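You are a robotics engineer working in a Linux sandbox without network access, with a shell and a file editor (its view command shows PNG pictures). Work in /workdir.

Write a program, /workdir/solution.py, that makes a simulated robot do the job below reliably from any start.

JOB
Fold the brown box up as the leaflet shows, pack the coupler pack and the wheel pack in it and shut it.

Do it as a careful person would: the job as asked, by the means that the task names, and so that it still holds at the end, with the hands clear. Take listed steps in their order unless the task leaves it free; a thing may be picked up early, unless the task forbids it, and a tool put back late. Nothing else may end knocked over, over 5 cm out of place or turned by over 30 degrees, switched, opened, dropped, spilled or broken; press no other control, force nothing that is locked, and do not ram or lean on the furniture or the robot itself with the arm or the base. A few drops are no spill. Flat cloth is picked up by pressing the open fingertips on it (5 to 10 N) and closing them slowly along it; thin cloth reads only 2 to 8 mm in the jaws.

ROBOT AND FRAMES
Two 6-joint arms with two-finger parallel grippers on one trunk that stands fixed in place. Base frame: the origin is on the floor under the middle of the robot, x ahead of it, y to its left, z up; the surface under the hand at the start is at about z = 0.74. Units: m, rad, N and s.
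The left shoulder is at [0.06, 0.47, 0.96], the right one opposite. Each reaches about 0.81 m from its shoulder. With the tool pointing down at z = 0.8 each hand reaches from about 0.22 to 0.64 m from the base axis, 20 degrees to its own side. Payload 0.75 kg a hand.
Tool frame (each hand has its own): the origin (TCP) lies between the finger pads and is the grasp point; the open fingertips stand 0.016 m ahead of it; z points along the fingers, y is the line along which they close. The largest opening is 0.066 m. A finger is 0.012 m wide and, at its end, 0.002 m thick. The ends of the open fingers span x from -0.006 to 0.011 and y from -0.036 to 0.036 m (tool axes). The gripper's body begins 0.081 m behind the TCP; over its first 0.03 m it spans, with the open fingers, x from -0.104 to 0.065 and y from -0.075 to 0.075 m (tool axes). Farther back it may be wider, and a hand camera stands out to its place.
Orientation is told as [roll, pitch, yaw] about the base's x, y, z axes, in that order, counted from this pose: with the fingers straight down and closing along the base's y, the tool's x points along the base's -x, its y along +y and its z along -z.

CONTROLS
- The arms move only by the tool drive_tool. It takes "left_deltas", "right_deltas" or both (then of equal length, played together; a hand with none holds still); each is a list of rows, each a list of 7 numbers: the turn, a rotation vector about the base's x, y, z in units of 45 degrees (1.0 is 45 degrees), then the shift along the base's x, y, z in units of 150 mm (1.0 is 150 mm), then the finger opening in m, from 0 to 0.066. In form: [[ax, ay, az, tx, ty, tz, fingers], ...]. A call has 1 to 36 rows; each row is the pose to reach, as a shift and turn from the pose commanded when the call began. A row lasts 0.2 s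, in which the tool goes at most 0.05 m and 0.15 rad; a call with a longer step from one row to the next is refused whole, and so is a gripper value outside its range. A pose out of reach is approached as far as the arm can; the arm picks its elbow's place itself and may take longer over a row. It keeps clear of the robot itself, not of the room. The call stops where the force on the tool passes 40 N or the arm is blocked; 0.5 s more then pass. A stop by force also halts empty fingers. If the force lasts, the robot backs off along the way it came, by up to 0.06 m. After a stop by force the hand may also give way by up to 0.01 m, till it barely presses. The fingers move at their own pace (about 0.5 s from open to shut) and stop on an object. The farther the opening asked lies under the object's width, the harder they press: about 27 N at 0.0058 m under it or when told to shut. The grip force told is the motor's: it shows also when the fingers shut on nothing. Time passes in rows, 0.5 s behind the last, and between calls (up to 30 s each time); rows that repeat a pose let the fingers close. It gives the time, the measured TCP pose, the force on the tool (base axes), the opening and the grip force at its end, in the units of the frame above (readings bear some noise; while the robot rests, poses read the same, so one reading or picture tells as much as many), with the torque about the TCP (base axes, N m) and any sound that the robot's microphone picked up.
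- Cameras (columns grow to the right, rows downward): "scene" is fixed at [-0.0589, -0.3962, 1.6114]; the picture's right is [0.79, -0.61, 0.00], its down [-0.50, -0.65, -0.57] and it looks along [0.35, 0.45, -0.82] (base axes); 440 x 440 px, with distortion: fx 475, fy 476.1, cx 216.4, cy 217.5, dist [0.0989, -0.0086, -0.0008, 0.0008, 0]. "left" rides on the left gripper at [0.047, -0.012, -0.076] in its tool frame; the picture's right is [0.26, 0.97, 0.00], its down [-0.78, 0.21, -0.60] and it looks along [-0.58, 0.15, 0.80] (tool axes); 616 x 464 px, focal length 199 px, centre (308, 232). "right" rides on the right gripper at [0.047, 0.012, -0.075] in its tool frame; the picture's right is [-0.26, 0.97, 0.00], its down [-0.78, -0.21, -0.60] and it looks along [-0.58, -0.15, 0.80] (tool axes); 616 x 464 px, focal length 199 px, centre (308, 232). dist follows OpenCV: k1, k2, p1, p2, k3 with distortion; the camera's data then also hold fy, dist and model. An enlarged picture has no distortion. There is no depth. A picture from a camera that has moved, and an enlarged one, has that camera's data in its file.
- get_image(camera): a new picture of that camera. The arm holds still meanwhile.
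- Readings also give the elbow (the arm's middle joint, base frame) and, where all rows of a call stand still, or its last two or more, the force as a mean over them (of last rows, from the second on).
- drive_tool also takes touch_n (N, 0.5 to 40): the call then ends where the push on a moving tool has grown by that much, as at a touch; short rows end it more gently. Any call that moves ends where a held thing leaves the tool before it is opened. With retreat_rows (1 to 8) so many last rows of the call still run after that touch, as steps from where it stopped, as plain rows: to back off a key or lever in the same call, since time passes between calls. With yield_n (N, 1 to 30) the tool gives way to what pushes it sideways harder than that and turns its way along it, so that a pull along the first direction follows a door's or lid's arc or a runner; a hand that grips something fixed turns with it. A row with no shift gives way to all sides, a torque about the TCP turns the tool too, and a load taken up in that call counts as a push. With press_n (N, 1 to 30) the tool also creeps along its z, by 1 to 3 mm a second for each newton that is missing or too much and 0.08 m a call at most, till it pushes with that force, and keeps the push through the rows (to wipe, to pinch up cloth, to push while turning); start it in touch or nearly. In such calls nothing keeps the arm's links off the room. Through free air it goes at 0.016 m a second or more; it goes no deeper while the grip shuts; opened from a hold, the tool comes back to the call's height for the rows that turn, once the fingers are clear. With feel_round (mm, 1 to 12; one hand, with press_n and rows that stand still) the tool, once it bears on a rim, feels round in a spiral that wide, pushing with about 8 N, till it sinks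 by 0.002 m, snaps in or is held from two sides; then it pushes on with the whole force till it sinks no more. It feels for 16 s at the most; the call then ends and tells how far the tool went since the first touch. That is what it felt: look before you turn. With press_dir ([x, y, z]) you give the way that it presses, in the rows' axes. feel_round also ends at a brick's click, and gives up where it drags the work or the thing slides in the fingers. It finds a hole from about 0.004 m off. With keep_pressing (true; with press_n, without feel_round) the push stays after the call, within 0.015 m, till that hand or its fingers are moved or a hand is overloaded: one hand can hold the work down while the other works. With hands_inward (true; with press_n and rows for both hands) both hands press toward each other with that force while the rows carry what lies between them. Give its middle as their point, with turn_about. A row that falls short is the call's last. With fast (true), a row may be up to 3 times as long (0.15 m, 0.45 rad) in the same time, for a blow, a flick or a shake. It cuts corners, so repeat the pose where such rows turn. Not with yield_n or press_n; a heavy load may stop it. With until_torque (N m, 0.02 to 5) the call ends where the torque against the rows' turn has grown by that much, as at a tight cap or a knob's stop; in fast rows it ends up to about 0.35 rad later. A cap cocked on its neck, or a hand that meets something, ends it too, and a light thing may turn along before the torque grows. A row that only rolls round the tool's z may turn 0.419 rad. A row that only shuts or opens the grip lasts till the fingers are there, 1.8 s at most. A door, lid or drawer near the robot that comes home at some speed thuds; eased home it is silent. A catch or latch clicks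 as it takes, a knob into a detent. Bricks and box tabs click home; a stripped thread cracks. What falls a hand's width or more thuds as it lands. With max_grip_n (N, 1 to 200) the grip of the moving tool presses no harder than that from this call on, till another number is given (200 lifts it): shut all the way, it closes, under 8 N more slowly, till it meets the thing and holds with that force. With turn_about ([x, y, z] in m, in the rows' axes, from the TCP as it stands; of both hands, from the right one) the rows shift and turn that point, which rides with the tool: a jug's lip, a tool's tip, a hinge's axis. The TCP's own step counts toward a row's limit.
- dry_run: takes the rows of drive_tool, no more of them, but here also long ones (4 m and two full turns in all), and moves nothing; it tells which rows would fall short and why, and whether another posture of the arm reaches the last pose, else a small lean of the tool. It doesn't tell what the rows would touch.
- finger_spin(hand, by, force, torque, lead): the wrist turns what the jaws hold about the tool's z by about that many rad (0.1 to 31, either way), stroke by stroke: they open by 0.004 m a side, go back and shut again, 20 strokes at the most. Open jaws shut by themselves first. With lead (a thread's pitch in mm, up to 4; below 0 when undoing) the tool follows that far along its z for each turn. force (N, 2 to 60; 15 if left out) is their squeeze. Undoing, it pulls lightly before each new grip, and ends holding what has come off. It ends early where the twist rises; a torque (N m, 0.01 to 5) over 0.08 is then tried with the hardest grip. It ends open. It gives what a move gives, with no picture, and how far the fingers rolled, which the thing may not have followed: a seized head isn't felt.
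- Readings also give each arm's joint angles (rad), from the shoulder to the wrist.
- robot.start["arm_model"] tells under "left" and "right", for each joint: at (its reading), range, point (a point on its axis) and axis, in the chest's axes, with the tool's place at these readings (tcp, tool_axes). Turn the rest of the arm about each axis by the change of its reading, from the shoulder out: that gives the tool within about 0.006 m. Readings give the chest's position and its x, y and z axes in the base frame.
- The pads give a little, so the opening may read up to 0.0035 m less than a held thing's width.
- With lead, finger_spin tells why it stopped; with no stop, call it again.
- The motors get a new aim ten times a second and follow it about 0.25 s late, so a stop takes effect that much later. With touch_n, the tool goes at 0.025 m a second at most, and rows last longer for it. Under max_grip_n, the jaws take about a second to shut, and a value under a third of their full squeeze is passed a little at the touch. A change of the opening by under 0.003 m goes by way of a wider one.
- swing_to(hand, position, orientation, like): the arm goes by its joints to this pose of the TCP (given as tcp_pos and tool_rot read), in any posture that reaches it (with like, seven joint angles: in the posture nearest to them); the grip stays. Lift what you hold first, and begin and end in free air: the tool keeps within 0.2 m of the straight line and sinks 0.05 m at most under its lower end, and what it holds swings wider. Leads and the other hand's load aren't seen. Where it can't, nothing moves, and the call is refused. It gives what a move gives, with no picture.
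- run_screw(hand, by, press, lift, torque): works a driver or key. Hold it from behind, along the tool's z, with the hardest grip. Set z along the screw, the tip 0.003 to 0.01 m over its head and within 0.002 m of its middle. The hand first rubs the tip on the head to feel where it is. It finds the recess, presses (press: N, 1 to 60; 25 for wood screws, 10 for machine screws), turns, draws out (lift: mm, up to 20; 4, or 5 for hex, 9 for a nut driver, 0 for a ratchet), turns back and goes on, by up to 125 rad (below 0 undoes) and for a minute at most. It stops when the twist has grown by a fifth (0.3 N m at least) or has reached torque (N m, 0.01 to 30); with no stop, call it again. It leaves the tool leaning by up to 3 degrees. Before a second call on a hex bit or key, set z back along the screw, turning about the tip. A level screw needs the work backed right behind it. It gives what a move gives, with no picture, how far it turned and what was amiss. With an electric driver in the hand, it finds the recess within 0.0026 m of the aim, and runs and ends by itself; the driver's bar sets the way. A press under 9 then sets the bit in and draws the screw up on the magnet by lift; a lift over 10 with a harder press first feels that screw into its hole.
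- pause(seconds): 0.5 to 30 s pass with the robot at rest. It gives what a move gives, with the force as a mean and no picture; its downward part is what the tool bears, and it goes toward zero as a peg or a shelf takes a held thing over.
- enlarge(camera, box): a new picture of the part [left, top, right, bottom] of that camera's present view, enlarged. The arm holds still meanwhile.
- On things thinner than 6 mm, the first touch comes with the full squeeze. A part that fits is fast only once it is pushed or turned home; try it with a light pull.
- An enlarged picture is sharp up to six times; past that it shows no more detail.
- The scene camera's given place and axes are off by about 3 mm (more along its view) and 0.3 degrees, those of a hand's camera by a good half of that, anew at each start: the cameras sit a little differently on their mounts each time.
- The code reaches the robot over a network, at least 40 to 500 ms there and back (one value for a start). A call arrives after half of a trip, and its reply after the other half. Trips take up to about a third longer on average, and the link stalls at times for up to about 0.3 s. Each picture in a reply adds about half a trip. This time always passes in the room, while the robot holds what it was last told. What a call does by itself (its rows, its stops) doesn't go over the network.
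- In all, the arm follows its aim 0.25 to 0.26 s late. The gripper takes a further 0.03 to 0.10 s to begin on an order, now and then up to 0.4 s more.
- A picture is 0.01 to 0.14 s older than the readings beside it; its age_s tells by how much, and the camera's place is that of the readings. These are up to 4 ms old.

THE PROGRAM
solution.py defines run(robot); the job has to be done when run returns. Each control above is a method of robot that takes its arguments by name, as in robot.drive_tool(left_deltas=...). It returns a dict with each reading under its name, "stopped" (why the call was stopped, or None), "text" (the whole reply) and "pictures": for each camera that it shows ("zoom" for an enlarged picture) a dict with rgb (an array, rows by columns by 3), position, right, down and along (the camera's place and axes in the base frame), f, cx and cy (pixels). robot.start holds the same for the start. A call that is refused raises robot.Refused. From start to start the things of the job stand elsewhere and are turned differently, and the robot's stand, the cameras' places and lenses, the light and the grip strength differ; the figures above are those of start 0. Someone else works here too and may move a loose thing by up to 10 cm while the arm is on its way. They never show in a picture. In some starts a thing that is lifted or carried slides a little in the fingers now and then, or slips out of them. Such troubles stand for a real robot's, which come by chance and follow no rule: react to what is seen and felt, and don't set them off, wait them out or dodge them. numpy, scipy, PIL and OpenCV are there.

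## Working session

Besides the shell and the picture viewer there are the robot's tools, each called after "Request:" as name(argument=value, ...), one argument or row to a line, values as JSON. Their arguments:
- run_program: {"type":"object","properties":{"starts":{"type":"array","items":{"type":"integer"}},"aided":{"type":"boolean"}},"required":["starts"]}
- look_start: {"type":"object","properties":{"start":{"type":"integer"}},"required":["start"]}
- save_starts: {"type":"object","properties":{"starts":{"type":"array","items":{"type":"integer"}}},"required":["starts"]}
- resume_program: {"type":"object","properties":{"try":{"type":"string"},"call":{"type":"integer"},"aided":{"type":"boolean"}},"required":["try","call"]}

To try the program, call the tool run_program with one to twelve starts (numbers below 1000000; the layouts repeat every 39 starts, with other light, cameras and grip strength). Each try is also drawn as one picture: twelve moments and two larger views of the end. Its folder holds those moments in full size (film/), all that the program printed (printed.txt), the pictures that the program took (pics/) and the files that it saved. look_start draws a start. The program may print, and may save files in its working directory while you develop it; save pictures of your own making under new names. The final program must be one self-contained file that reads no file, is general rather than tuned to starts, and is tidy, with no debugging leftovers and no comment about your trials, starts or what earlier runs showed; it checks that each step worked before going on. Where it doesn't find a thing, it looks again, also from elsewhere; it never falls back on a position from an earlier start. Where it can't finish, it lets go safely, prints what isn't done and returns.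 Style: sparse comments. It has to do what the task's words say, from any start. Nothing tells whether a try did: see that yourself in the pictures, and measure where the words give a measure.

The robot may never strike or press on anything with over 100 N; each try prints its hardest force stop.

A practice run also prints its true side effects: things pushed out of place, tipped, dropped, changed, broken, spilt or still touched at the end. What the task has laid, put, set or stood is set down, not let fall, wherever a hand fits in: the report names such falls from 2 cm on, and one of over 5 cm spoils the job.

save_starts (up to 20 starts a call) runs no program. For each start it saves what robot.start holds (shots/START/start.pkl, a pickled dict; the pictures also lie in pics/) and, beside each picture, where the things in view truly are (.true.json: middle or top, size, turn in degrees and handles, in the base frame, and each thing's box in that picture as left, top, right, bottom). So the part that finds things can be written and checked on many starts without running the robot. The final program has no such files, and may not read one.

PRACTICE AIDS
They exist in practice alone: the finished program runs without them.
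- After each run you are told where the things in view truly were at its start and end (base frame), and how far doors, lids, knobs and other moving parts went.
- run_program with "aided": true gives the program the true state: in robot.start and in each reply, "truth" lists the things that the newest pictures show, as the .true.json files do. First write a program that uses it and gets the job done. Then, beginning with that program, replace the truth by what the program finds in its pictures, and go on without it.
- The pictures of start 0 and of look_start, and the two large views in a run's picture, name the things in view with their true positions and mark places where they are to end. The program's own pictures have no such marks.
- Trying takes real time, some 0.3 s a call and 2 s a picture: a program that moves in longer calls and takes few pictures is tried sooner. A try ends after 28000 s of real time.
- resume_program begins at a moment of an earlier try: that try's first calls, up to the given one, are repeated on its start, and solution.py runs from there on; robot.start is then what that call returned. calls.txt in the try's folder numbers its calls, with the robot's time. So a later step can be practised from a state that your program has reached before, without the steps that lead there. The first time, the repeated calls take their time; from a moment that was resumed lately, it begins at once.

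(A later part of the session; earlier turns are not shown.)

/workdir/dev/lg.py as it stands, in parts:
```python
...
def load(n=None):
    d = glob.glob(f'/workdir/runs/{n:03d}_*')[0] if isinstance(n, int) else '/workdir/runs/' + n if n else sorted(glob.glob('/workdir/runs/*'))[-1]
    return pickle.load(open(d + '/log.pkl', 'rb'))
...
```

```bash
cd /workdir; cat dev/box.py; cat dev/job.py
```

```text
TABLE = 0.74
SIDE_U, EAR_V, FRONT_V, BACK_V, LID_V, WING_U, FLAP_V = 96.6, 65.7, -69.2, 69.1, 120.1, 92.0, 248.1


def both_halves(half):
    return half + [(-u, v) for u, v in half[::-1]]


def cut_blank():
    """name: (parent, point on the crease, outward direction, outline); mm, v toward the lid."""
    panels = {
        'floor': (None, (0, 0), (1, 0), both_halves([(SIDE_U, FRONT_V), (SIDE_U, BACK_V)])),
        'front': ('floor', (0, FRONT_V), (0, -1), both_halves([(97.5, -120.2), (97.5, FRONT_V)])),
        'top': ('front', (0, -120.2), (0, -1), both_halves([(93.2, -126.9), (93.5, -120.2)])),
        'inner': ('top', (0, -126.9), (0, -1),
                  both_halves([(37, -174), (37, -177), (70, -177), (70, -174), (91, -174), (93.2, -126.9)])),
        'back': ('floor', (0, BACK_V), (0, 1), both_halves([(96.3, BACK_V), (96.3, LID_V)])),
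        'lid': ('back', (0, LID_V), (0, 1), both_halves([(WING_U, LID_V), (WING_U, FLAP_V)])),
        'flap': ('lid', (0, FLAP_V), (0, 1), both_halves([(86.5, FLAP_V), (75, 290)])),
    }
    for s, name in ((1, 'far'), (-1, 'near')):
        def flip(points, e=1):
            return [(s * u, e * v) for u, v in points][::s * e]
        panels[name + ' side'] = ('floor', (s * SIDE_U, 0), (s, 0),
                                  flip([(SIDE_U, -EAR_V), (146.8, -EAR_V), (146.8, EAR_V), (SIDE_U, EAR_V)]))
        for e, end in ((-1, ' front ear'), (1, ' back ear')):
            panels[name + end] = (name + ' side', (0, e * EAR_V), (0, e),
                                  flip([(99.5, EAR_V), (145, EAR_V), (145, 104), (135.5, 124), (99.5, 124)], e))
        panels[name + ' wing'] = ('lid', (s * WING_U, 0), (s, 0),
                                  flip([(WING_U, 127), (104, 131), (118, 144), (134.5, 173), (134.5, 224), (WING_U, 241)]))
    return panels


PANELS = cut_blank()
FLANK = {1: 'far', -1: 'near'}


class Box:
    """Where the box lies and how far each crease is bent. Its u axis always points away from the robot."""

    def __init__(self, x, y, yaw, mirror):
        self.place, self.mirror = np.array([x, y, yaw], float), mirror
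        self.angle = dict.fromkeys(PANELS, 0.0)

    def axes(self):
        return turn(Z, self.place[2]) * [1, self.mirror, 1]

    def world(self, p):
        return np.asarray(p) * MM @ self.axes().T + [*self.place[:2], TABLE]

    def local(self, p):
        return (np.asarray(p) - [*self.place[:2], TABLE]) @ self.axes() / MM

    def tool(self, R):
        return self.axes() @ R * [1, self.mirror, 1]

    def frames(self):
        out = {None: (np.eye(3), np.zeros(3))}
        for name, (parent, at, way, _) in PANELS.items():
            R0, t0 = out[parent]
            R, at = turn((way[1], -way[0], 0), rad(self.angle[name])), np.array([*at, 1.5])
            out[name] = R0 @ R, t0 + R0 @ (at - R @ at)
        return out


class Hand:
    """An arm steered in the box's frame, in mm."""

    def __init__(self, arm, box):
        self.arm, self.box = arm, box

    def pose(self, planned=False):
        p, R = self.arm.pose(self.arm.goal if planned else None)
        return self.box.local(p), self.box.axes().T @ R * [1, self.box.mirror, 1]

    def error(self):
        return self.pose()[0] - self.pose(True)[0]

    def follows(self, path):
        """Whether the arm can pass through these poses without changing posture."""
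        try:
            q = np.array([self.arm.solve(self.box.world(p), self.box.tool(R), 1) for p, R in path])
        except Trouble:
            return False
        return np.all(abs(np.diff(q, axis=0)) < 1.5) and np.all(abs(q[:, 5]) < 2.85)

    def hold(self, n=1, grip=None, force=None):
        self.arm.hold(n, grip if grip is None else min(grip * MM, OPEN), force if force is None else self.box.axes() @ force)
        return self

    def line(self, p, R=None, step=20, grip=None, force=None):
        self.hold(0, grip, force)
        self.arm.line(self.box.world(p), R if R is None else self.box.tool(R), step * MM)
        return self

    def shift(self, by, **how):
        return self.line(self.pose(True)[0] + by, **how)

    def rise(self, z=85, grip=None):
        p = self.pose(True)[0]
        return self.line([p[0], p[1], z], grip=grip, force=(0, 0, 0)) if p[2] < z - 3 else self

    def over(self, p, R, grip=None, z=85):
        """Travel above the work to a point over p."""
        self.rise(z).hold(0, grip)
        self.arm.swing(self.box.world([p[0], p[1], max(z, p[2])]), self.box.tool(R), 1)
        return self

    def press(self, p, R, force=18, grip=0):
        p = np.array(p, float)
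        return self.over(p, R, grip).line(p + 10 * Z).line(p, step=4).hold(1, force=-force * Z)

    def landed(self):
        """Take the height at which the fingers came to rest as the planned one; tells the difference."""
        p, R = self.pose(True)
        by = (self.pose()[0] - p) * Z
        self.arm.goal = self.arm.was = self.arm.solve(self.box.world(p + by), self.box.tool(R))
        return by


def tipped(R, out, angle):
    """Tool axes turned the way a panel that points along `out` turns as it folds."""
    return turn(np.cross(out, Z), rad(angle)) @ R


def polar(out, angle, r):
    return r * (out * np.cos(rad(angle)) + Z * np.sin(rad(angle)))


def ear(s, e):
    return FLANK[s] + (' front ear' if e < 0 else ' back ear')


def on_strip(front, over, r=47.1):
    """A point of the inner wall, from the foot of the front wall."""
    return polar(-Y, front, 51) + polar(-Y, front + over / 2, 6.7) + polar(-Y, front + over, r)


def between(points, step):
    points = np.array(points, float)
    return np.vstack([np.linspace(a, b, int(np.max(abs(b - a)) / step) + 2)[1:] for a, b in zip(points, points[1:])])


class Job:
    def __init__(self, robot):
        self.rig = Rig(robot)

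    def take_sides(self, box):
        self.box = box
        self.rear, self.fore = [Hand(arm, box) for arm in self.rig.arms[::box.mirror]]

    def go(self, **how):
        if not self.rig.go(**how):
            raise Trouble('a hand was stopped on its way')

    def park(self, *hands):
        hands = hands or (self.fore, self.rear)
        for hand in hands:
            if hand is self.fore:
                hand.over((0, -110, 130), aim(90, 30), 66)
            else:
                hand.over((0, 190, 130), aim(-90, 30), 66)
        self.go()
        for hand in hands:
            hand.arm.trim()

    def raise_side(self, s, push):
        """Press one fingertip on a side's free edge, carry it up and bend the side well past upright."""
        out, hand, angle = s * X, self.fore, self.box.angle[FLANK[s] + ' side']
        R = tipped(aim(90, 12 + 10 * s), out, -7)
        centre = np.array([s * SIDE_U, -25, 0]) - polar(out, -7, 33)
        under = np.clip(50 * np.sin(rad(angle)), 0, 11)

        def tip(a):
            return centre + (polar(out, a, 50.2) - np.interp(a, [50, 85], [under, 11]) * Z if a < 90 else polar(out, a, 39))
        start = tip(angle) + 8 * out
        hand.over(start, R, 66).line(start + 14 * Z).line(start + 2 * Z, step=4)
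        if under < 10:
            hand.hold(1, force=-3 * Z)
            self.go()
            centre += hand.landed() + 2 * Z
            hand.line(tip(angle), step=3, force=-8 * out - 2 * Z).hold(3).hold(2, force=-8 * out - 14 * Z)
            self.go()
            bent = hand.error() @ out
            for angle in np.linspace(angle, 30, 16)[1:]:
                hand.line(tip(angle), force=-push * out)
            self.go()
            self.peek(hand)
            if hand.error() @ out < bent - 8:
                return
        for a in np.linspace(angle, 152, 15)[1:]:
            hand.line(tip(a), force=polar(out, a + 90, 1 + a / 45) - np.interp(a, [30, 80], [push * (under < 10), 0]) * out)
        hand.hold(1, force=polar(out, 235, 9))
        self.peek(hand)
        self.rig.call('pause', seconds=10)
        hand.line(tip(110), force=(0, 0, 0)).line(tip(70))

    def fold_side(self, s):
        for push in (7, 7, 8.5, 6, 8.5, 7):
            if self.box.angle[FLANK[s] + ' side'] > 80:
                return
            self.rear.press((-s * 45, 42, 7), aim(-90, 30, 180), 20, grip=40)
            self.go()
            self.raise_side(s, push)
            self.park(self.fore)
            self.park(self.rear)
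            self.look()

    def fold_ear(self, s, e):
        hand = self.fore if e < 0 else self.rear
        hinge = np.array([s * SIDE_U, e * EAR_V, 26])
        for heading in (-90 * e, 90 * e):
            path = [(hinge + turn(Z, rad(a)) @ Y * 34 * e, aim(heading + a, 0)) for a in np.linspace(0, (147 + 4 * e) * s * e, 16)]
            if hand.follows(path):
                break
        p, R = path[0]
        lean = 40 * np.cos(rad(self.box.angle[FLANK[s] + ' side'])) * s * X
        hand.over(p + lean, R, 36).line(p + lean).line(p, grip=0).hold(2)
        for p, R in path:
            hand.line(p, R)
        self.peek(hand)
        self.rig.call('pause', seconds=6)
        for p, R in path[:8:-1]:
            hand.line(p, R)
        hand.hold(2, grip=30).rise()
        self.rig.sync()

    def fold_ears(self):
        for e in (-1, 1):
            hand, other = (self.fore, self.rear) if e < 0 else (self.rear, self.fore)
            other.press((0, 190, 5) if e < 0 else (0, -150, 5), aim(90 * e, 30), grip=66)
            self.go()
            for s in (1, -1):
                self.fold_ear(s, e)
            self.park()
            self.look()

    def rock(self, e, by):
        """Hold the box by a side and tip it over its front or back crease, so that the wall there stays raised."""
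        hand, other = (self.fore, self.rear) if e < 0 else (self.rear, self.fore)
        other.over((0, -e * 330, 200), aim(90 * e, 20))
        hinge, R = e * BACK_V * Y, aim(-90 * e, 3)
        p = np.array([-SIDE_U, e * 22, 10])
        hand.over(p, R, 30).line(p)
        self.go()
        hand.hold(2, grip=0)
        path = [(hinge + tipped(p - hinge, -e * Y, a), tipped(R, -e * Y, a)) for a in np.linspace(0, by, 10)]
        for pose in path:
            hand.line(*pose)
        self.peek(hand)
        self.zoom()
        for pose in path[::-1]:
            hand.line(*pose)
        self.go()
        hand.hold(2, grip=30).rise()

    def roll_front(self):
        """Raise the front wall with one finger, roll the inner wall over the ears and squeeze it home."""
        angle, hand = self.box.angle, self.fore
        now = np.array([angle['front'], angle['top'] + angle['inner']])

        def at(tip, lean, width=66):
            return FRONT_V * Y + tip + polar(-Y, -lean, width / 2), aim(90, lean, -90)

        def behind(front, over):
            tip = on_strip(front, over, 36) - np.interp(front + over, [30, 90], [13, 0]) * Z
            return np.maximum(tip, [0, -200, 4]), np.interp(front + over, [50, 130], [0, 22])
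        tip, lean = behind(*now)
        hand.over(*at(tip - 32 * Y, lean), 66, z=110).line(*at(tip - 32 * Y, lean))
        for front, over in between([now, np.maximum(now, (50, 15)), np.maximum(now, (80, 50)), (92, 75), (92, 92)], 6):
            hand.line(*at(*behind(front, over)), force=polar(-Y, max(front + over + 70, 170), 2.5))
        self.peek(hand)
        self.zoom()
        for w, z, lean, width, push in ((42, 48, 15, 48, 3), (39, 36, 5, 41, 6), (30, 17, 3, 31, 9)):
            hand.line(*at(w * Y + z * Z, lean, width), step=4, grip=width, force=-push * Z)
            self.peek(hand)
        for _ in range(3):
            high = hand.pose()[0][2] - 16
            if high > 1.5:
                hand.shift(-high * Z)
                self.peek(hand)
        hand.shift(-10 * Y, grip=0, force=-3 * Z).hold(2)
        self.peek(hand)
        self.zoom()
        hand.hold(2, grip=8)
        self.peek(hand)
        hand.hold(2, grip=25, force=(0, 0, 0))
        self.peek(hand)

    def fold_front(self):
        self.rear.press((0, 38, 7), aim(-90, 32, 180), grip=20)
        self.go()
        self.roll_front()
        self.park()
        self.look()

    def slide(self, x, y, yaw):
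        """Press on both ends of the blank and slide it over the table."""
        spots = [(self.fore, (0, -100, 5), aim(90, 20)), (self.rear, (0, 180, 5), aim(-90, 20))]
        for hand, p, R in spots:
            hand.press(p, R, force=8)
        self.go()
        old, new = self.box.place, np.array([x, y, yaw])
        n = int(max(norm((new - old)[:2]) / 0.008, abs(new - old)[2] / 0.04)) + 1
        for t in np.arange(1, n + 1) / n:
            self.box.place = old + (new - old) * t
            for hand, p, R in spots:
                hand.line(p, R)
        self.go()
        self.park()
        self.look()
```

```bash
cd /workdir; cat dev/dbg.py; cat dev/main.py; cat dev/build.py; cat dev/mock.py; cat dev/w.sh dev/v.sh dev/mont.py dev/lg.py
```

```text
import sys, pickle, time, traceback, base64, zlib, io
np.set_printoptions(precision=1, suppress=True, linewidth=200)
LOG, TRUTH, NOTES, SNAP = [], {}, [], {}
TN = {'far side': 'right side', 'near side': 'left side', 'far front ear': 'right front ear', 'near front ear': 'left front ear', 'far back ear': 'right back ear', 'near back ear': 'left back ear', 'front': 'front wall', 'top': 'wall top', 'inner': 'inner wall', 'back': 'back wall', 'lid': 'lid', 'far wing': 'right lid wing', 'near wing': 'left lid wing', 'flap': 'lid flap'}
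SHORT = {k: ''.join(w[0] for w in k.split()) if ' ' in k else k for k in TN}
LAST = {}
JOB = []
def say(*a):
    NOTES.append(' '.join(str(x) for x in a))
def true_box(T):
    b = T.get('brown box')
    if not b: return None
    m = 1 if abs(b['yaw']) < 90 else -1
    box = Box(*b['centre'][:2], wrap(rad(b['yaw'] + 90 - 90 * m)), m)
    box.seen = set(); A, Bw = [np.array([0, 0, 1.5])], [b['centre']]
    ts = {}
    for k, n in TN.items():
        if m < 0: n = n.replace('right', '#').replace('left', 'right').replace('#', 'left')
        t = TRUTH.get('brown box ' + n)
        if t: box.angle[k] = t['now']
        if 'brown box ' + n in T: box.seen.add(k); ts[k] = t
    for sg, n in FLANK.items():
        for e in (-1, 1):
            if ear(sg, e) in ts and n + ' side' not in ts:
                p = box.local(ts[ear(sg, e)]['pivot']); box.angle[n + ' side'] = deg(np.arctan2(p[2] - 1.5, sg * p[0] - SIDE_U)); box.seen.add(n + ' side')
    F = box.frames()
    for k, t in ts.items():
        if 'ear' not in k and (PANELS[k][0] == 'floor' or PANELS[k][0] in ts):
            R, o = F[PANELS[k][0]]; A.append(R @ [PANELS[k][1][0], 184.1 if 'wing' in k else PANELS[k][1][1], 1.5] + o); Bw.append(t['pivot'])
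    if len(A) > 3 and not b['tilt']:
        a, w = box.world(A)[:, :2], np.array(Bw)[:, :2]; a0, w0 = a - a.mean(0), w - w.mean(0)
        box.place[2] += np.clip((a0[:, 0] * w0[:, 1] - a0[:, 1] * w0[:, 0]).sum() / (a0 ** 2).sum(), -0.009, 0.009)
        box.place[:2] += np.clip((w - box.world(A)[:, :2]).mean(0), -0.0005, 0.0005)
    box.tilt = b['tilt']
    return box
def truth_line(reply):
    T = {t['name']: t for t in reply.get('truth', [])}
    TRUTH.update(T)
    b = true_box(T)
    if not b: return ''
    LAST['box'] = b
    ch = [k for k in TN if k in b.seen and abs(b.angle[k] - LAST.get(k, 0)) > 1.2]
    LAST.update({k: b.angle[k] for k in ch})
    return f"{b.place[0] * 1000:.0f} {b.place[1] * 1000:.0f} {deg(b.place[2]):.1f} " + (f't{b.tilt} ' if b.tilt else '') + ' '.join(f'{SHORT[k]}={b.angle[k]:.0f}' for k in ch)
_call = Rig.call
def call(self, name, **args):
    r = _call(self, name, **args)
    LOG.append((name, args, r, {a.side: {k: v for k, v in vars(a).items() if k != 'rows'} for a in self.arms}))
    odd = [l[:130] for l in r['text'].split('\n') if not l.startswith(('left_', 'right_', 'chest', 'clock', 'taken', 'stops so far')) and 'joints allow' not in l]
    f = lambda v: ','.join(f'{x:.0f}' for x in v)
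    if r['pictures']:
        say(' ', len(LOG) + BASE, 'pic', args['camera'][0], truth_line(r))
    elif odd or name != 'pause' and len(args.get('left_deltas', args.get('right_deltas', []))) < 36:
        say(len(LOG) + BASE, f"t{r.get('clock'):.0f}", *[f"{a.side[0]}: e {f((a.pose()[0] - a.pose(a.goal)[0]) * 1000)} F {f(a.felt)} w{a.width * 1000:.1f}/{r[a.side + '_grasp_force']:.0f}" + (' BRANCH' if abs(a.q - a.goal).max() > 0.6 else '') for a in self.arms if a.side + '_deltas' in args], *odd)
    return r
Rig.call = call
def snapshot(job):
    SNAP[len(LOG) + BASE] = pickle.dumps(([{k: v for k, v in vars(a).items()} for a in job.rig.arms], vars(job.box), {k: v for k, v in vars(job).items() if k not in ('rig', 'box', 'fore', 'rear')}, {k: v for k, v in LAST.items() if k != 'box'}, TRUTH))
def mark(job, name):
    job.go(); job.rig.call('pause', seconds=0.5); snapshot(job); say('== MARK', name, len(LOG) + BASE)
def peek(self, hand):
    self.go()
    self.rig.call('get_image', camera=hand.arm.side if hand else 'scene')
Job.peek = peek
def true_look(self, *hands):
    self.go()
    for h in hands or (self.fore, self.rear):
        self.peek(h)
        if type(self.rig.robot).__name__ != 'Mock':
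            self.box.place = LAST['box'].place; self.box.angle.update({k: LAST['box'].angle[k] for k in LAST['box'].seen})
        else:
            fr = sys._getframe(1); who = fr.f_code.co_name
            self.box.angle.update({'fold_side': {FLANK[fr.f_locals.get('s', 1)] + ' side': 90}, 'main': dict(front=15)}.get(who, {}))
def zoom(job, p=(0, 30, 30), r=0.2):
    job.go()
    c = job.scene; d = job.box.world(p) - c['position']; z = d @ c['along']
    u, v, k = c['cx'] + c['f'] * (d @ c['right']) / z, c['cy'] + c['f'] * (d @ c['down']) / z, c['f'] * r / z
    job.rig.call('enlarge', camera='scene', box=[int(max(0, u - k)), int(max(0, v - k)), int(min(440, u + k)), int(min(440, v + k))])
Job.zoom = zoom
def run(robot):
    job = Job(robot); JOB.append(job)
    try:
        if STATE:
            arms, box, rest, last, truth = pickle.loads(zlib.decompress(base64.b64decode(STATE)))
            for a, d in zip(job.rig.arms, arms): vars(a).update(d)
            b = Box(0, 0, 0, 1); vars(b).update(box); job.take_sides(b); vars(job).update(rest); LAST.update(last); TRUTH.update(truth)
        else:
            say(truth_line(robot.start))
            job.scene = {k: v for k, v in robot.start['pictures']['scene'].items() if k != 'rgb'}
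        main(job)
    except Exception as e:
        tb = traceback.extract_tb(e.__traceback__)
        say('Traceback', ' '.join(f'{f.name}:{f.lineno}' for f in tb), '|', ([f.line for f in tb if f.name not in ('line', 'solve', 'swing', 'over', 'press', 'shift', 'rise', 'go')] or [''])[-1], '|', repr(e), *[a.goal.round(2).tolist() for a in job.rig.arms])
    pickle.dump(LOG, open('log.pkl', 'wb')); pickle.dump(SNAP, open('snap.pkl', 'wb'))
    open('notes.txt', 'w').write('\n'.join(NOTES) + '\n')
def start1(job):
    L, R = job.rig.arms
    L.offset = np.array([-0.0086, -0.0135, 0.0005, 0.0183, 0.0012, 0.0028]); L.base = np.array([0.0041, -0.0033, -0.002]); L.flex[2] = 0.0045
    R.offset = np.array([-0.0085, -0.0049, -0.013, 0.0221, 0.0285, 0.0211]); R.base = np.array([0.0074, 0.0027, -0.001]); R.flex[2] = 0.007
    b = LAST['box']; job.take_sides(Box(*b.place, b.mirror))
Job.look = true_look
def main(job):
    h = job.fore; R = aim(90, 0, -90); p = np.array([45, FRONT_V + 3.3, 0])
    def show():
        job.peek(h); a = [LAST['box'].angle[k] for k in ('front', 'top', 'inner')] if 'box' in LAST else [0, 0]; say('  A', a); return a[1] > 85
    h.over(p, R, 26)
    for g in (5.5, 2.3):
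        h.line(p + 22 * Z); job.go()
        h.hold(3, grip=g); show()
        h.line(p + 12 * Z, step=2, force=-14 * Z)
        ok = show()
        h.hold(2, grip=26, force=(0, 0, 0)); show()
        if ok: break
    if not ok:
        h.line(p + 12 * Z); job.go(); h.hold(3, grip=5.5); show()
        job.rear.press((-65, FRONT_V + 3, 60), aim(-90, 35, 180), force=22); show()
        job.park(job.rear); h.hold(2, grip=26); show()
    job.park(); job.look()
    mark(job, 'front')
#!/usr/bin/env python3
"""build.py [run:call]  -> solution.py from parts + dev/main.py, then mock"""
import sys, pickle, base64, zlib, os, glob
os.chdir('/workdir')
src = ''.join(open(f'dev/{n}.py').read() for n in ('arm', 'box', 'eye', 'job', 'dbg') if os.path.exists(f'dev/{n}.py'))
state, base, arg = '', 0, sys.argv[1] if len(sys.argv) > 1 else '1'
if ':' in arg:
    d, k = arg.split(':'); base = int(k); d = glob.glob(f'runs/{int(d):03d}_*')[0] if d.isdigit() else 'runs/' + d
    state = base64.b64encode(zlib.compress(pickle.load(open(d + '/snap.pkl', 'rb'))[base])).decode()
    arg = d.split('start')[1]; print('resume', d, base)
open('solution.py', 'w').write(src + f'BASE = {base}\nSTATE = {state!r}\n' + open('dev/main.py').read())
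if '-n' not in sys.argv: os.system(f'python3 dev/mock.py {int(arg) % 39}')
import sys, pickle, os, json, glob, numpy as np
from scipy.spatial import cKDTree
os.makedirs('/tmp/mock', exist_ok=True)
S = {}; exec(compile(open('/workdir/solution.py').read(), '/workdir/solution.py', 'exec'), S)
src = sys.argv[1] if len(sys.argv) > 1 else '1'
start = pickle.load(open(f'/workdir/shots/{src}/start.pkl', 'rb'))
start['truth'] = sum([json.load(open(f))['things'] for f in glob.glob(f'/workdir/shots/{src}/pics/*.true.json')], [])
os.chdir('/tmp/mock')
def blk(x0, x1, y, d0, d1):
    return np.array(np.meshgrid(*[np.linspace(a, b, int(abs(b - a) / 11) + 2) for a, b in ((x0, x1), (-y, y), (-d0, -d1))])).reshape(3, -1).T
BODY = np.vstack([blk(-30, 22, 75, 92, 120), blk(-117, -70, 21, 108, 152), blk(-70, -30, 20, 130, 150), blk(38, 62, 25, 86, 108), blk(-38, 22, 22, 120, 160), blk(-35, 35, 35, 160, 235)])
def cloud(a, q, w):
    p, R = a.pose(q); f = [(x * (4 + 0.39 * min(d, 62)), s * (w * 500 + t * (2 + 0.37 * min(d, 62))), -d) for d in range(15, 91, 12) for x in (-1, 0, 1) for s in (-1, 1) for t in (0.15, 1)]
    P = S['chain'](a.side, q)[2]
    return p + np.vstack([f, BODY]) * 1e-3 @ R.T, np.linspace(P[4], P[2], 14)
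WORST = {}
def check(rig):
    n = max(len(a.rows) for a in rig.arms)
    seq = [([r[:2] for r in a.rows] + [(a.goal, a.grip)] * n)[:n] for a in rig.arms]
    who = [f.name for f in S['traceback'].extract_stack() if f.filename.endswith('solution.py') and f.name not in ('run', 'go', 'main', 'peek', 'true_look', 'look')]
    ln = [f.lineno for f in S['traceback'].extract_stack() if f.filename.endswith('solution.py') and f.name not in ('run', 'go', 'peek', 'true_look', 'look')][-1]
    w = {}
    for i in range(n):
        (A, fa), (B, fb) = [cloud(a, *s[i]) for a, s in zip(rig.arms, seq)]
        ta, tb = cKDTree(A), cKDTree(B); P = np.vstack([A, B])
        v = dict(hands=min(ta.query(B)[0].min(), ta.query(fb)[0].min() - 0.035, tb.query(fa)[0].min() - 0.035) - 0.02,
                 table=P[:, 2].min() - 0.742, platform=np.maximum(P[:, 0] - 0.178, P[:, 2] - 0.86).min(),
                 leaf55=(0.55 - (P[:, 0] - 0.36 * (P[:, 2] - 0.74)))[(P[:, 2] < 1.02) & (abs(P[:, 1]) < 0.3)].min(initial=1),
                 stretch=min(0.598 - np.linalg.norm(f[0] - S['shoulder'](a.side)) for f, a in zip((fa, fb), rig.arms)),
                 sing=(min(abs(s[i][0][4]) for s in seq) - 0.17) / 10)
        for k, x in v.items():
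            if x < w.get(k, (0,))[0]: w[k] = (x, i)
    if w: WORST[f"{'/'.join(who)}:{ln} " + ' '.join(f'{k} {x * 1000:.0f}@{i}/{n}' for k, (x, i) in w.items())] = 1
go = S['Rig'].go
def go2(self, **how): check(self); return go(self, **how)
S['Rig'].go = go2
class Mock:
    Refused = RuntimeError
    mock = True
    def __init__(s): s.start = start; s.t = 0
    def reply(s):
        r = dict(start); r.update(pictures={}, text='', stopped=None, clock=round(s.t, 1))
        for a in S['JOB'][0].rig.arms:
            m = -S['SIGN'][a.side]
            r[a.side + '_joint angles'] = np.insert(a.goal * [m, 1, 1, m, 1, m], 2, 0); r[a.side + '_width'] = a.grip
        return r
    def drive_tool(s, **a):
        s.t += 0.2 * len(a.get('left_deltas', a.get('right_deltas'))) + 0.7
        return s.reply()
    def pause(s, seconds): s.t += seconds; return s.reply()
    def get_image(s, camera, **a): return dict(pictures={camera: start['pictures'].get(camera)}, text='', truth=[])
    enlarge = get_image
m = Mock()
S['run'](m)
t = open('notes.txt').read()
print('\n'.join(WORST))
print(t[t.index('Traceback'):][-600:] if 'Traceback' in t else f'mock ok, {m.t:.0f} s')
#!/bin/bash
N=300 /workdir/dev/v.sh "$@" | grep -v "pic . [-0-9. ]*$" | grep -v "^[0-9]* t[0-9]*\( [lr]: e -\?[0-3],-\?[0-3],-\?[0-3] F [-0-9]*,[-0-9]*,-[0-9] w6[56]../0\)*$"
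#!/bin/bash
# usage: v.sh cols size [slice]
cd /workdir; date; d=$(ls -d runs/* | tail -1); cat $d/notes.txt | tr -s ' ' | cut -c1-260 | tail -${N:-90}
python3 dev/mont.py 'pics/*[1-9]_*.png,pics/*[1-9]0_*.png,pics/[1-9]00_*.png' ${1:-4} ${2:-330} $3
import sys,glob
from PIL import Image,ImageDraw
def mont(files,cols,size,out='dev/a.png'):
    ims=[Image.open(f).convert('RGB') if isinstance(f,str) else Image.fromarray(f) for f in files]
    ims=[m.resize((int(m.width*size/m.height),size),Image.LANCZOS) for m in ims]
    w=max(m.width for m in ims); rows=-(-len(ims)//cols)
    W=Image.new('RGB',(w*cols,size*rows))
    for i,m in enumerate(ims):
        if isinstance(files[i],str): ImageDraw.Draw(m).text((3,3),files[i].split('/')[-1][:-4],fill=(255,0,255),font_size=16)
        W.paste(m,(w*(i%cols),size*(i//cols)))
    W.save(out)
if __name__=='__main__':
    pat,cols,size=sys.argv[1],int(sys.argv[2]),int(sys.argv[3])
    d=sorted(glob.glob('runs/*'))[-1]
    fs=sorted(sum([glob.glob(p if p.startswith('runs') else d+'/'+p) for p in pat.split(',')],[]))
    if len(sys.argv)>4: fs=eval('fs['+sys.argv[4]+']') if ':' in sys.argv[4] else [fs[int(i)] for i in sys.argv[4].split(',')]
    print(len(fs)); mont(fs,cols,size)
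import pickle, glob, sys, os
exec(''.join(open(f'/workdir/dev/{n}.py').read() for n in ('arm', 'box', 'eye', 'job', 'dbg') if os.path.exists(f'/workdir/dev/{n}.py')))
def load(n=None):
    d = glob.glob(f'/workdir/runs/{n:03d}_*')[0] if isinstance(n, int) else '/workdir/runs/' + n if n else sorted(glob.glob('/workdir/runs/*'))[-1]
    return pickle.load(open(d + '/log.pkl', 'rb'))
def arm_at(e, side):
    a = Arm.__new__(Arm); vars(a).update(e[3][side]); return a
```

```bash
cd /workdir; ls runs | tail -50 | tr '\n' ' '; ls runs/039_start1 runs/039_start1/pics runs/039_start1/film; ls pics | head; cat runs/039_start1/notes.txt | cut -c1-200; python3 -c "
import json
d=json.load(open('shots/1/pics/000_scene.true.json'))
for t in d['things']: print(t)
print([k for k in d if k!='things'])
"
```

```text
003_start8 004_start8 005_start1 005_start8 006_start8 007_start8 008_start1 009_start1 010_start1 011_start1 012_start1 013_start1 014_start1 015_start1 016_start1 017_start1 018_start1 019_start1 020_start1 021_start1 022_start1 023_start1 024_start1 025_start1 026_start1 027_start1 028_start1 029_start1 030_start1 031_start1 032_start1 033_start1 034_start1 035_start1 036_start1 037_start1 038_start1 039_start1 runs/039_start1:
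calls.txt
film
film.png
log.pkl
notes.txt
pics
printed.txt
snap.pkl
solution.py

runs/039_start1/film:
00_336s.png
01_336s.png
02_355s.png
03_355s.png
04_355s.png
05_355s.png
06_376s.png
07_376s.png
08_376s.png
09_376s.png
10_377s.png
11_377s.png

runs/039_start1/pics:
173_right.json
173_right.png
175_right.json
175_right.png
177_right.json
177_right.png
180_right.json
180_right.png
182_right.json
182_right.png
184_right.json
184_right.png
188_right.json
188_right.png
190_right.json
190_right.png
193_right.json
193_right.png
196_right.json
196_right.png
197_left.json
197_left.png
132 t342 r: e 0,0,2 F 1,1,3 w26.0/0
133 t343 r: e 0,0,1 F -1,-2,6 w8.3/22
  134 pic r 368 -7 -6.0 
  A [90.0, 70.1, 109.9]
135 t345 r: e 0,0,11 F -0,-2,27 w8.3/22
  136 pic r 368 -7 -6.0 top=73 inner=107
  A [89.9, 72.9, 107.3]
137 t346 r: e -4,-4,-8 F -3,-4,0 w26.4/0
  138 pic r 368 -7 -6.0 inner=105
  A [89.7, 73.7, 105.2]
139 t347 r: e -0,0,3 F 1,2,-4 w26.4/0
140 t349 r: e -1,0,4 F 0,-1,1 w8.7/18
  141 pic r 369 -6 -5.9 top=75
  A [89.8, 75.2, 105.0]
142 t350 r: e -1,1,11 F -2,-3,26 w8.8/18 heard: click, click
  143 pic r 368 -6 -6.1 top=80 inner=100
  A [90.3, 80.1, 100.3]
144 t352 r: e -2,-1,-0 F -6,-6,2 w25.7/0
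  145 pic r 368 -6 -6.0 
  A [89.5, 79.6, 99.5]
146 t353 r: e -2,-1,-0 F -4,-5,2 w25.7/0
147 t355 r: e -2,-0,-0 F -0,-1,6 w8.3/21
  148 pic r 368 -7 -6.2 
  A [89.6, 80.2, 100.2]
149 t362 l: e -2,3,-7 F 8,-11,22 w0.0/24
  150 pic r 369 -7 -6.0 
  A [90.1, 80.4, 100.1]
151 t370 l: e 2,-1,-1 F 7,-4,-3 w66.0/0
152 t371 r: e -1,1,-1 F 1,-0,2 w26.4/0
  153 pic r 369 -7 -6.0 inner=99
  A [89.5, 80.0, 99.1]
154 t376 l: e -0,1,0 F 7,-4,-3 w66.0/0 r: e -0,0,-0 F 8,6,-2 w66.0/0
  155 pic r 369 -7 -6.0 
  156 pic l 369 -7 -6.0 
== MARK front 157
{'name': 'brown box', 'centre': [0.357, -0.009, 0.741], 'size': [0.193, 0.138, 0.003], 'yaw': -8.0, 'tilt': 0, 'foot_top_z': [0.74, 0.743], 'box': [163, 217, 251, 290]}
{'name': 'coupler pack', 'centre': [0.313, 0.369, 0.748], 'size': [0.075, 0.05, 0.017], 'yaw': 94.0, 'tilt': 0, 'foot_top_z': [0.74, 0.757], 'box': [35, 327, 87, 372]}
{'name': 'brown box inside', 'top': [0.357, -0.008, 0.743], 'size': [0.166, 0.101], 'yaw': -8.0}
{'name': 'wheel pack', 'centre': [0.481, -0.398, 0.748], 'size': [0.075, 0.05, 0.017], 'yaw': 45.0, 'tilt': 0, 'foot_top_z': [0.74, 0.757], 'box': [272, 159, 298, 175]}
{'name': 'brown box inner wall', 'centre': [0.337, -0.16, 0.741], 'handles': [[0.334, -0.177, 0.741]], 'moves': 'turns', 'axis': [-0.99, 0.13, 0.0], 'pivot': [0.34, -0.135, 0.741], 'now': -0.0, 'shut_open': [90.0, 0.0], 'box': [230, 206, 285, 256]}
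{'name': 'brown box right front ear', 'centre': [0.465, -0.12, 0.741], 'handles': [[0.458, -0.142, 0.741]], 'moves': 'turns', 'axis': [-0.99, 0.13, 0.0], 'pivot': [0.47, -0.091, 0.741], 'now': -0.0, 'shut_open': [90.0, 0.0], 'box': [201, 202, 228, 217]}
{'name': 'brown box wall top', 'centre': [0.34, -0.132, 0.741], 'moves': 'turns', 'axis': [-0.99, 0.13, 0.0], 'pivot': [0.341, -0.128, 0.741], 'now': -0.0, 'shut_open': [90.0, 0.0], 'box': [228, 211, 270, 257]}
{'name': 'brown box front wall', 'centre': [0.344, -0.103, 0.741], 'moves': 'turns', 'axis': [-0.99, 0.13, 0.0], 'pivot': [0.348, -0.078, 0.741], 'now': -0.0, 'shut_open': [90.0, 0.0], 'box': [211, 211, 269, 266]}
{'name': 'brown box back wall', 'centre': [0.37, 0.084, 0.741], 'moves': 'turns', 'axis': [0.99, -0.13, 0.0], 'pivot': [0.366, 0.059, 0.741], 'now': -0.0, 'shut_open': [90.0, 0.0], 'box': [144, 236, 198, 299]}
{'name': 'brown box lid', 'centre': [0.382, 0.173, 0.741], 'moves': 'turns', 'axis': [0.99, -0.13, 0.0], 'pivot': [0.373, 0.11, 0.741], 'now': -0.0, 'shut_open': [90.0, 0.0], 'box': [93, 244, 177, 323]}
{'name': 'brown box right side', 'centre': [0.478, -0.026, 0.741], 'moves': 'turns', 'axis': [-0.13, -0.99, 0.0], 'pivot': [0.453, -0.022, 0.741], 'now': 0.0, 'shut_open': [90.0, 0.0], 'box': [156, 207, 209, 236]}
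{'name': 'brown box left back ear', 'centre': [0.249, 0.1, 0.741], 'handles': [[0.262, 0.121, 0.741]], 'moves': 'turns', 'axis': [0.99, -0.13, 0.0], 'pivot': [0.244, 0.072, 0.741], 'now': 0.0, 'shut_open': [90.0, 0.0], 'box': [177, 290, 208, 313]}
{'name': 'brown box left lid wing', 'centre': [0.272, 0.191, 0.741], 'handles': [[0.258, 0.205, 0.741]], 'moves': 'turns', 'axis': [0.13, 0.99, 0.0], 'pivot': [0.29, 0.186, 0.741], 'now': 0.0, 'shut_open': [90.0, 0.0], 'box': [125, 298, 175, 334]}
{'name': 'brown box left front ear', 'centre': [0.223, -0.087, 0.741], 'handles': [[0.23, -0.111, 0.741]], 'moves': 'turns', 'axis': [-0.99, 0.13, 0.0], 'pivot': [0.227, -0.058, 0.741], 'now': -0.0, 'shut_open': [90.0, 0.0], 'box': [250, 258, 273, 272]}
{'name': 'brown box lid flap', 'centre': [0.393, 0.257, 0.741], 'handles': [[0.395, 0.271, 0.741]], 'moves': 'turns', 'axis': [0.99, -0.13, 0.0], 'pivot': [0.39, 0.236, 0.741], 'now': 0.0, 'shut_open': [90.0, 0.0], 'box': [78, 265, 121, 326]}
{'name': 'brown box left side', 'centre': [0.236, 0.007, 0.741], 'moves': 'turns', 'axis': [0.13, 0.99, 0.0], 'pivot': [0.261, 0.003, 0.741], 'now': 0.0, 'shut_open': [90.0, 0.0], 'box': [200, 266, 254, 300]}
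['time_s']
```

View /workdir/start0/pics/000_scene.png

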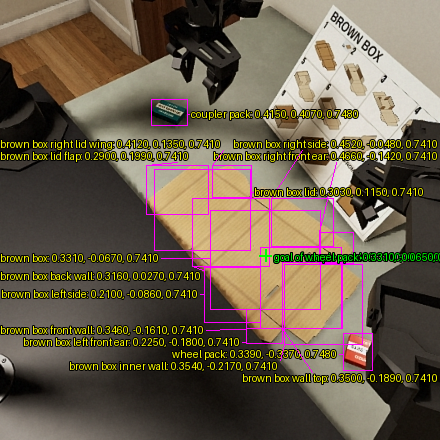

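View /workdir/runs/039_start1/film.png

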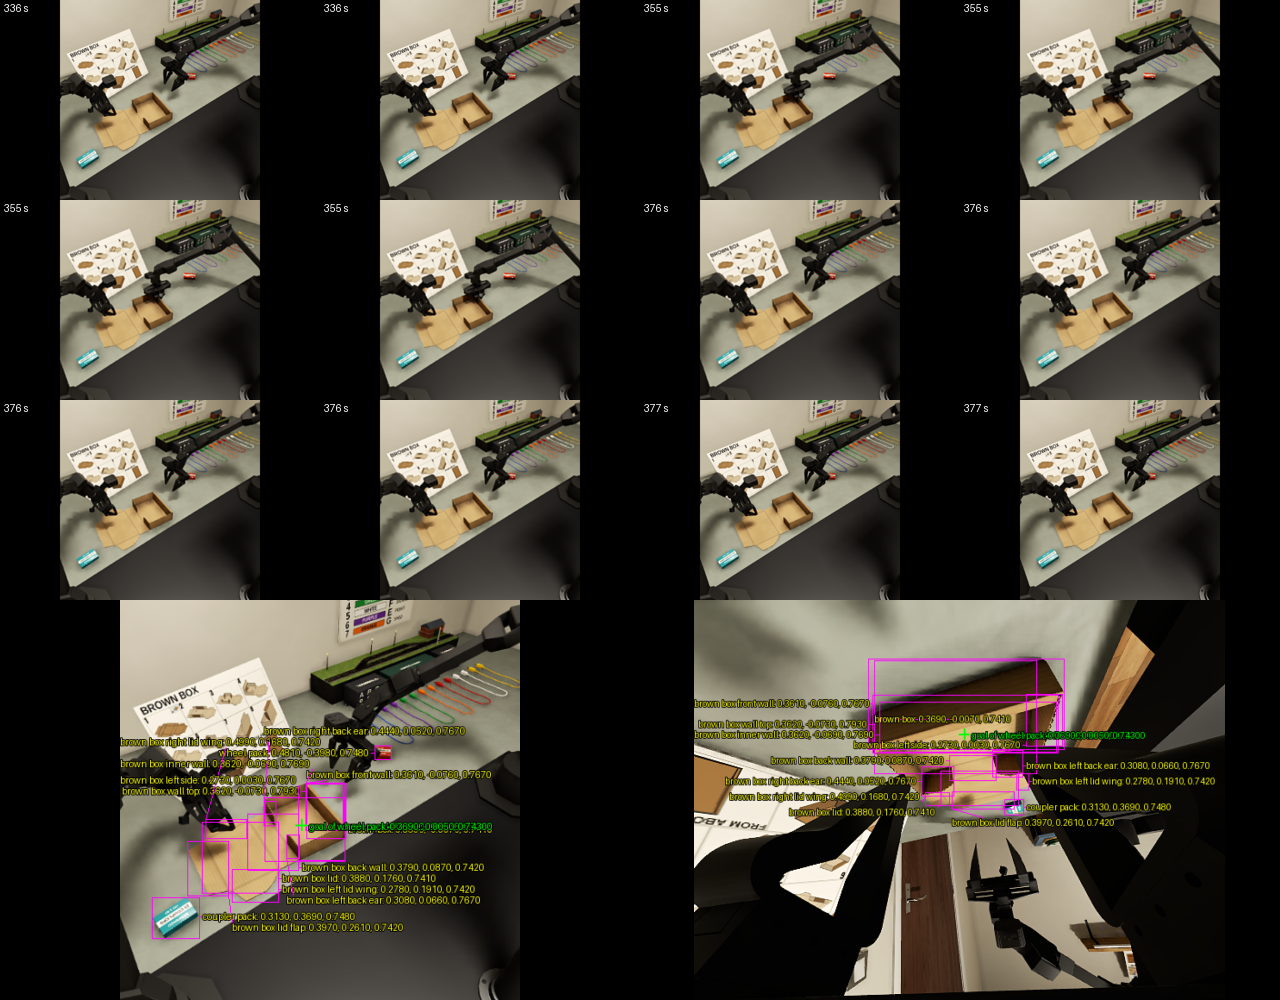

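```bash
cd /workdir; ls runs/00[3-4]*/pics | head -40; ls dev/old; python3 dev/mont.py 'runs/039_start1/pics/19[67]*.png' 2 464
```

```text
runs/003_start8/pics:
000_left.json
000_left.png
000_right.json
000_right.png
000_scene.json
000_scene.png
001_zoom.json
001_zoom.png
002_zoom.json
002_zoom.png
003_zoom.json
003_zoom.png

runs/004_start8/pics:
000_left.json
000_left.png
000_right.json
000_right.png
000_scene.json
000_scene.png
002_right.json
002_right.png
004_right.json
004_right.png
007_right.json
007_right.png
009_right.json
009_right.png
012_right.json
012_right.png
cal3.py
cal4.py
cal5.py
cal6.py
cal7.py
e1.py
e2.py
e3.py
e4.py
e5.py
e6.py
e7.py
e8.py
e9.py
hand.py
job_pry.py
kin0.py
trk.py
trk2.py
2
```

```bash
cd /workdir; python3 dev/mont.py 'runs/003_start8/pics/*zoom.png' 3 600; cp dev/a.png dev/b.png; python3 dev/mont.py 'runs/039_start1/pics/19[67]*.png' 2 464
```

```text
3
2
```

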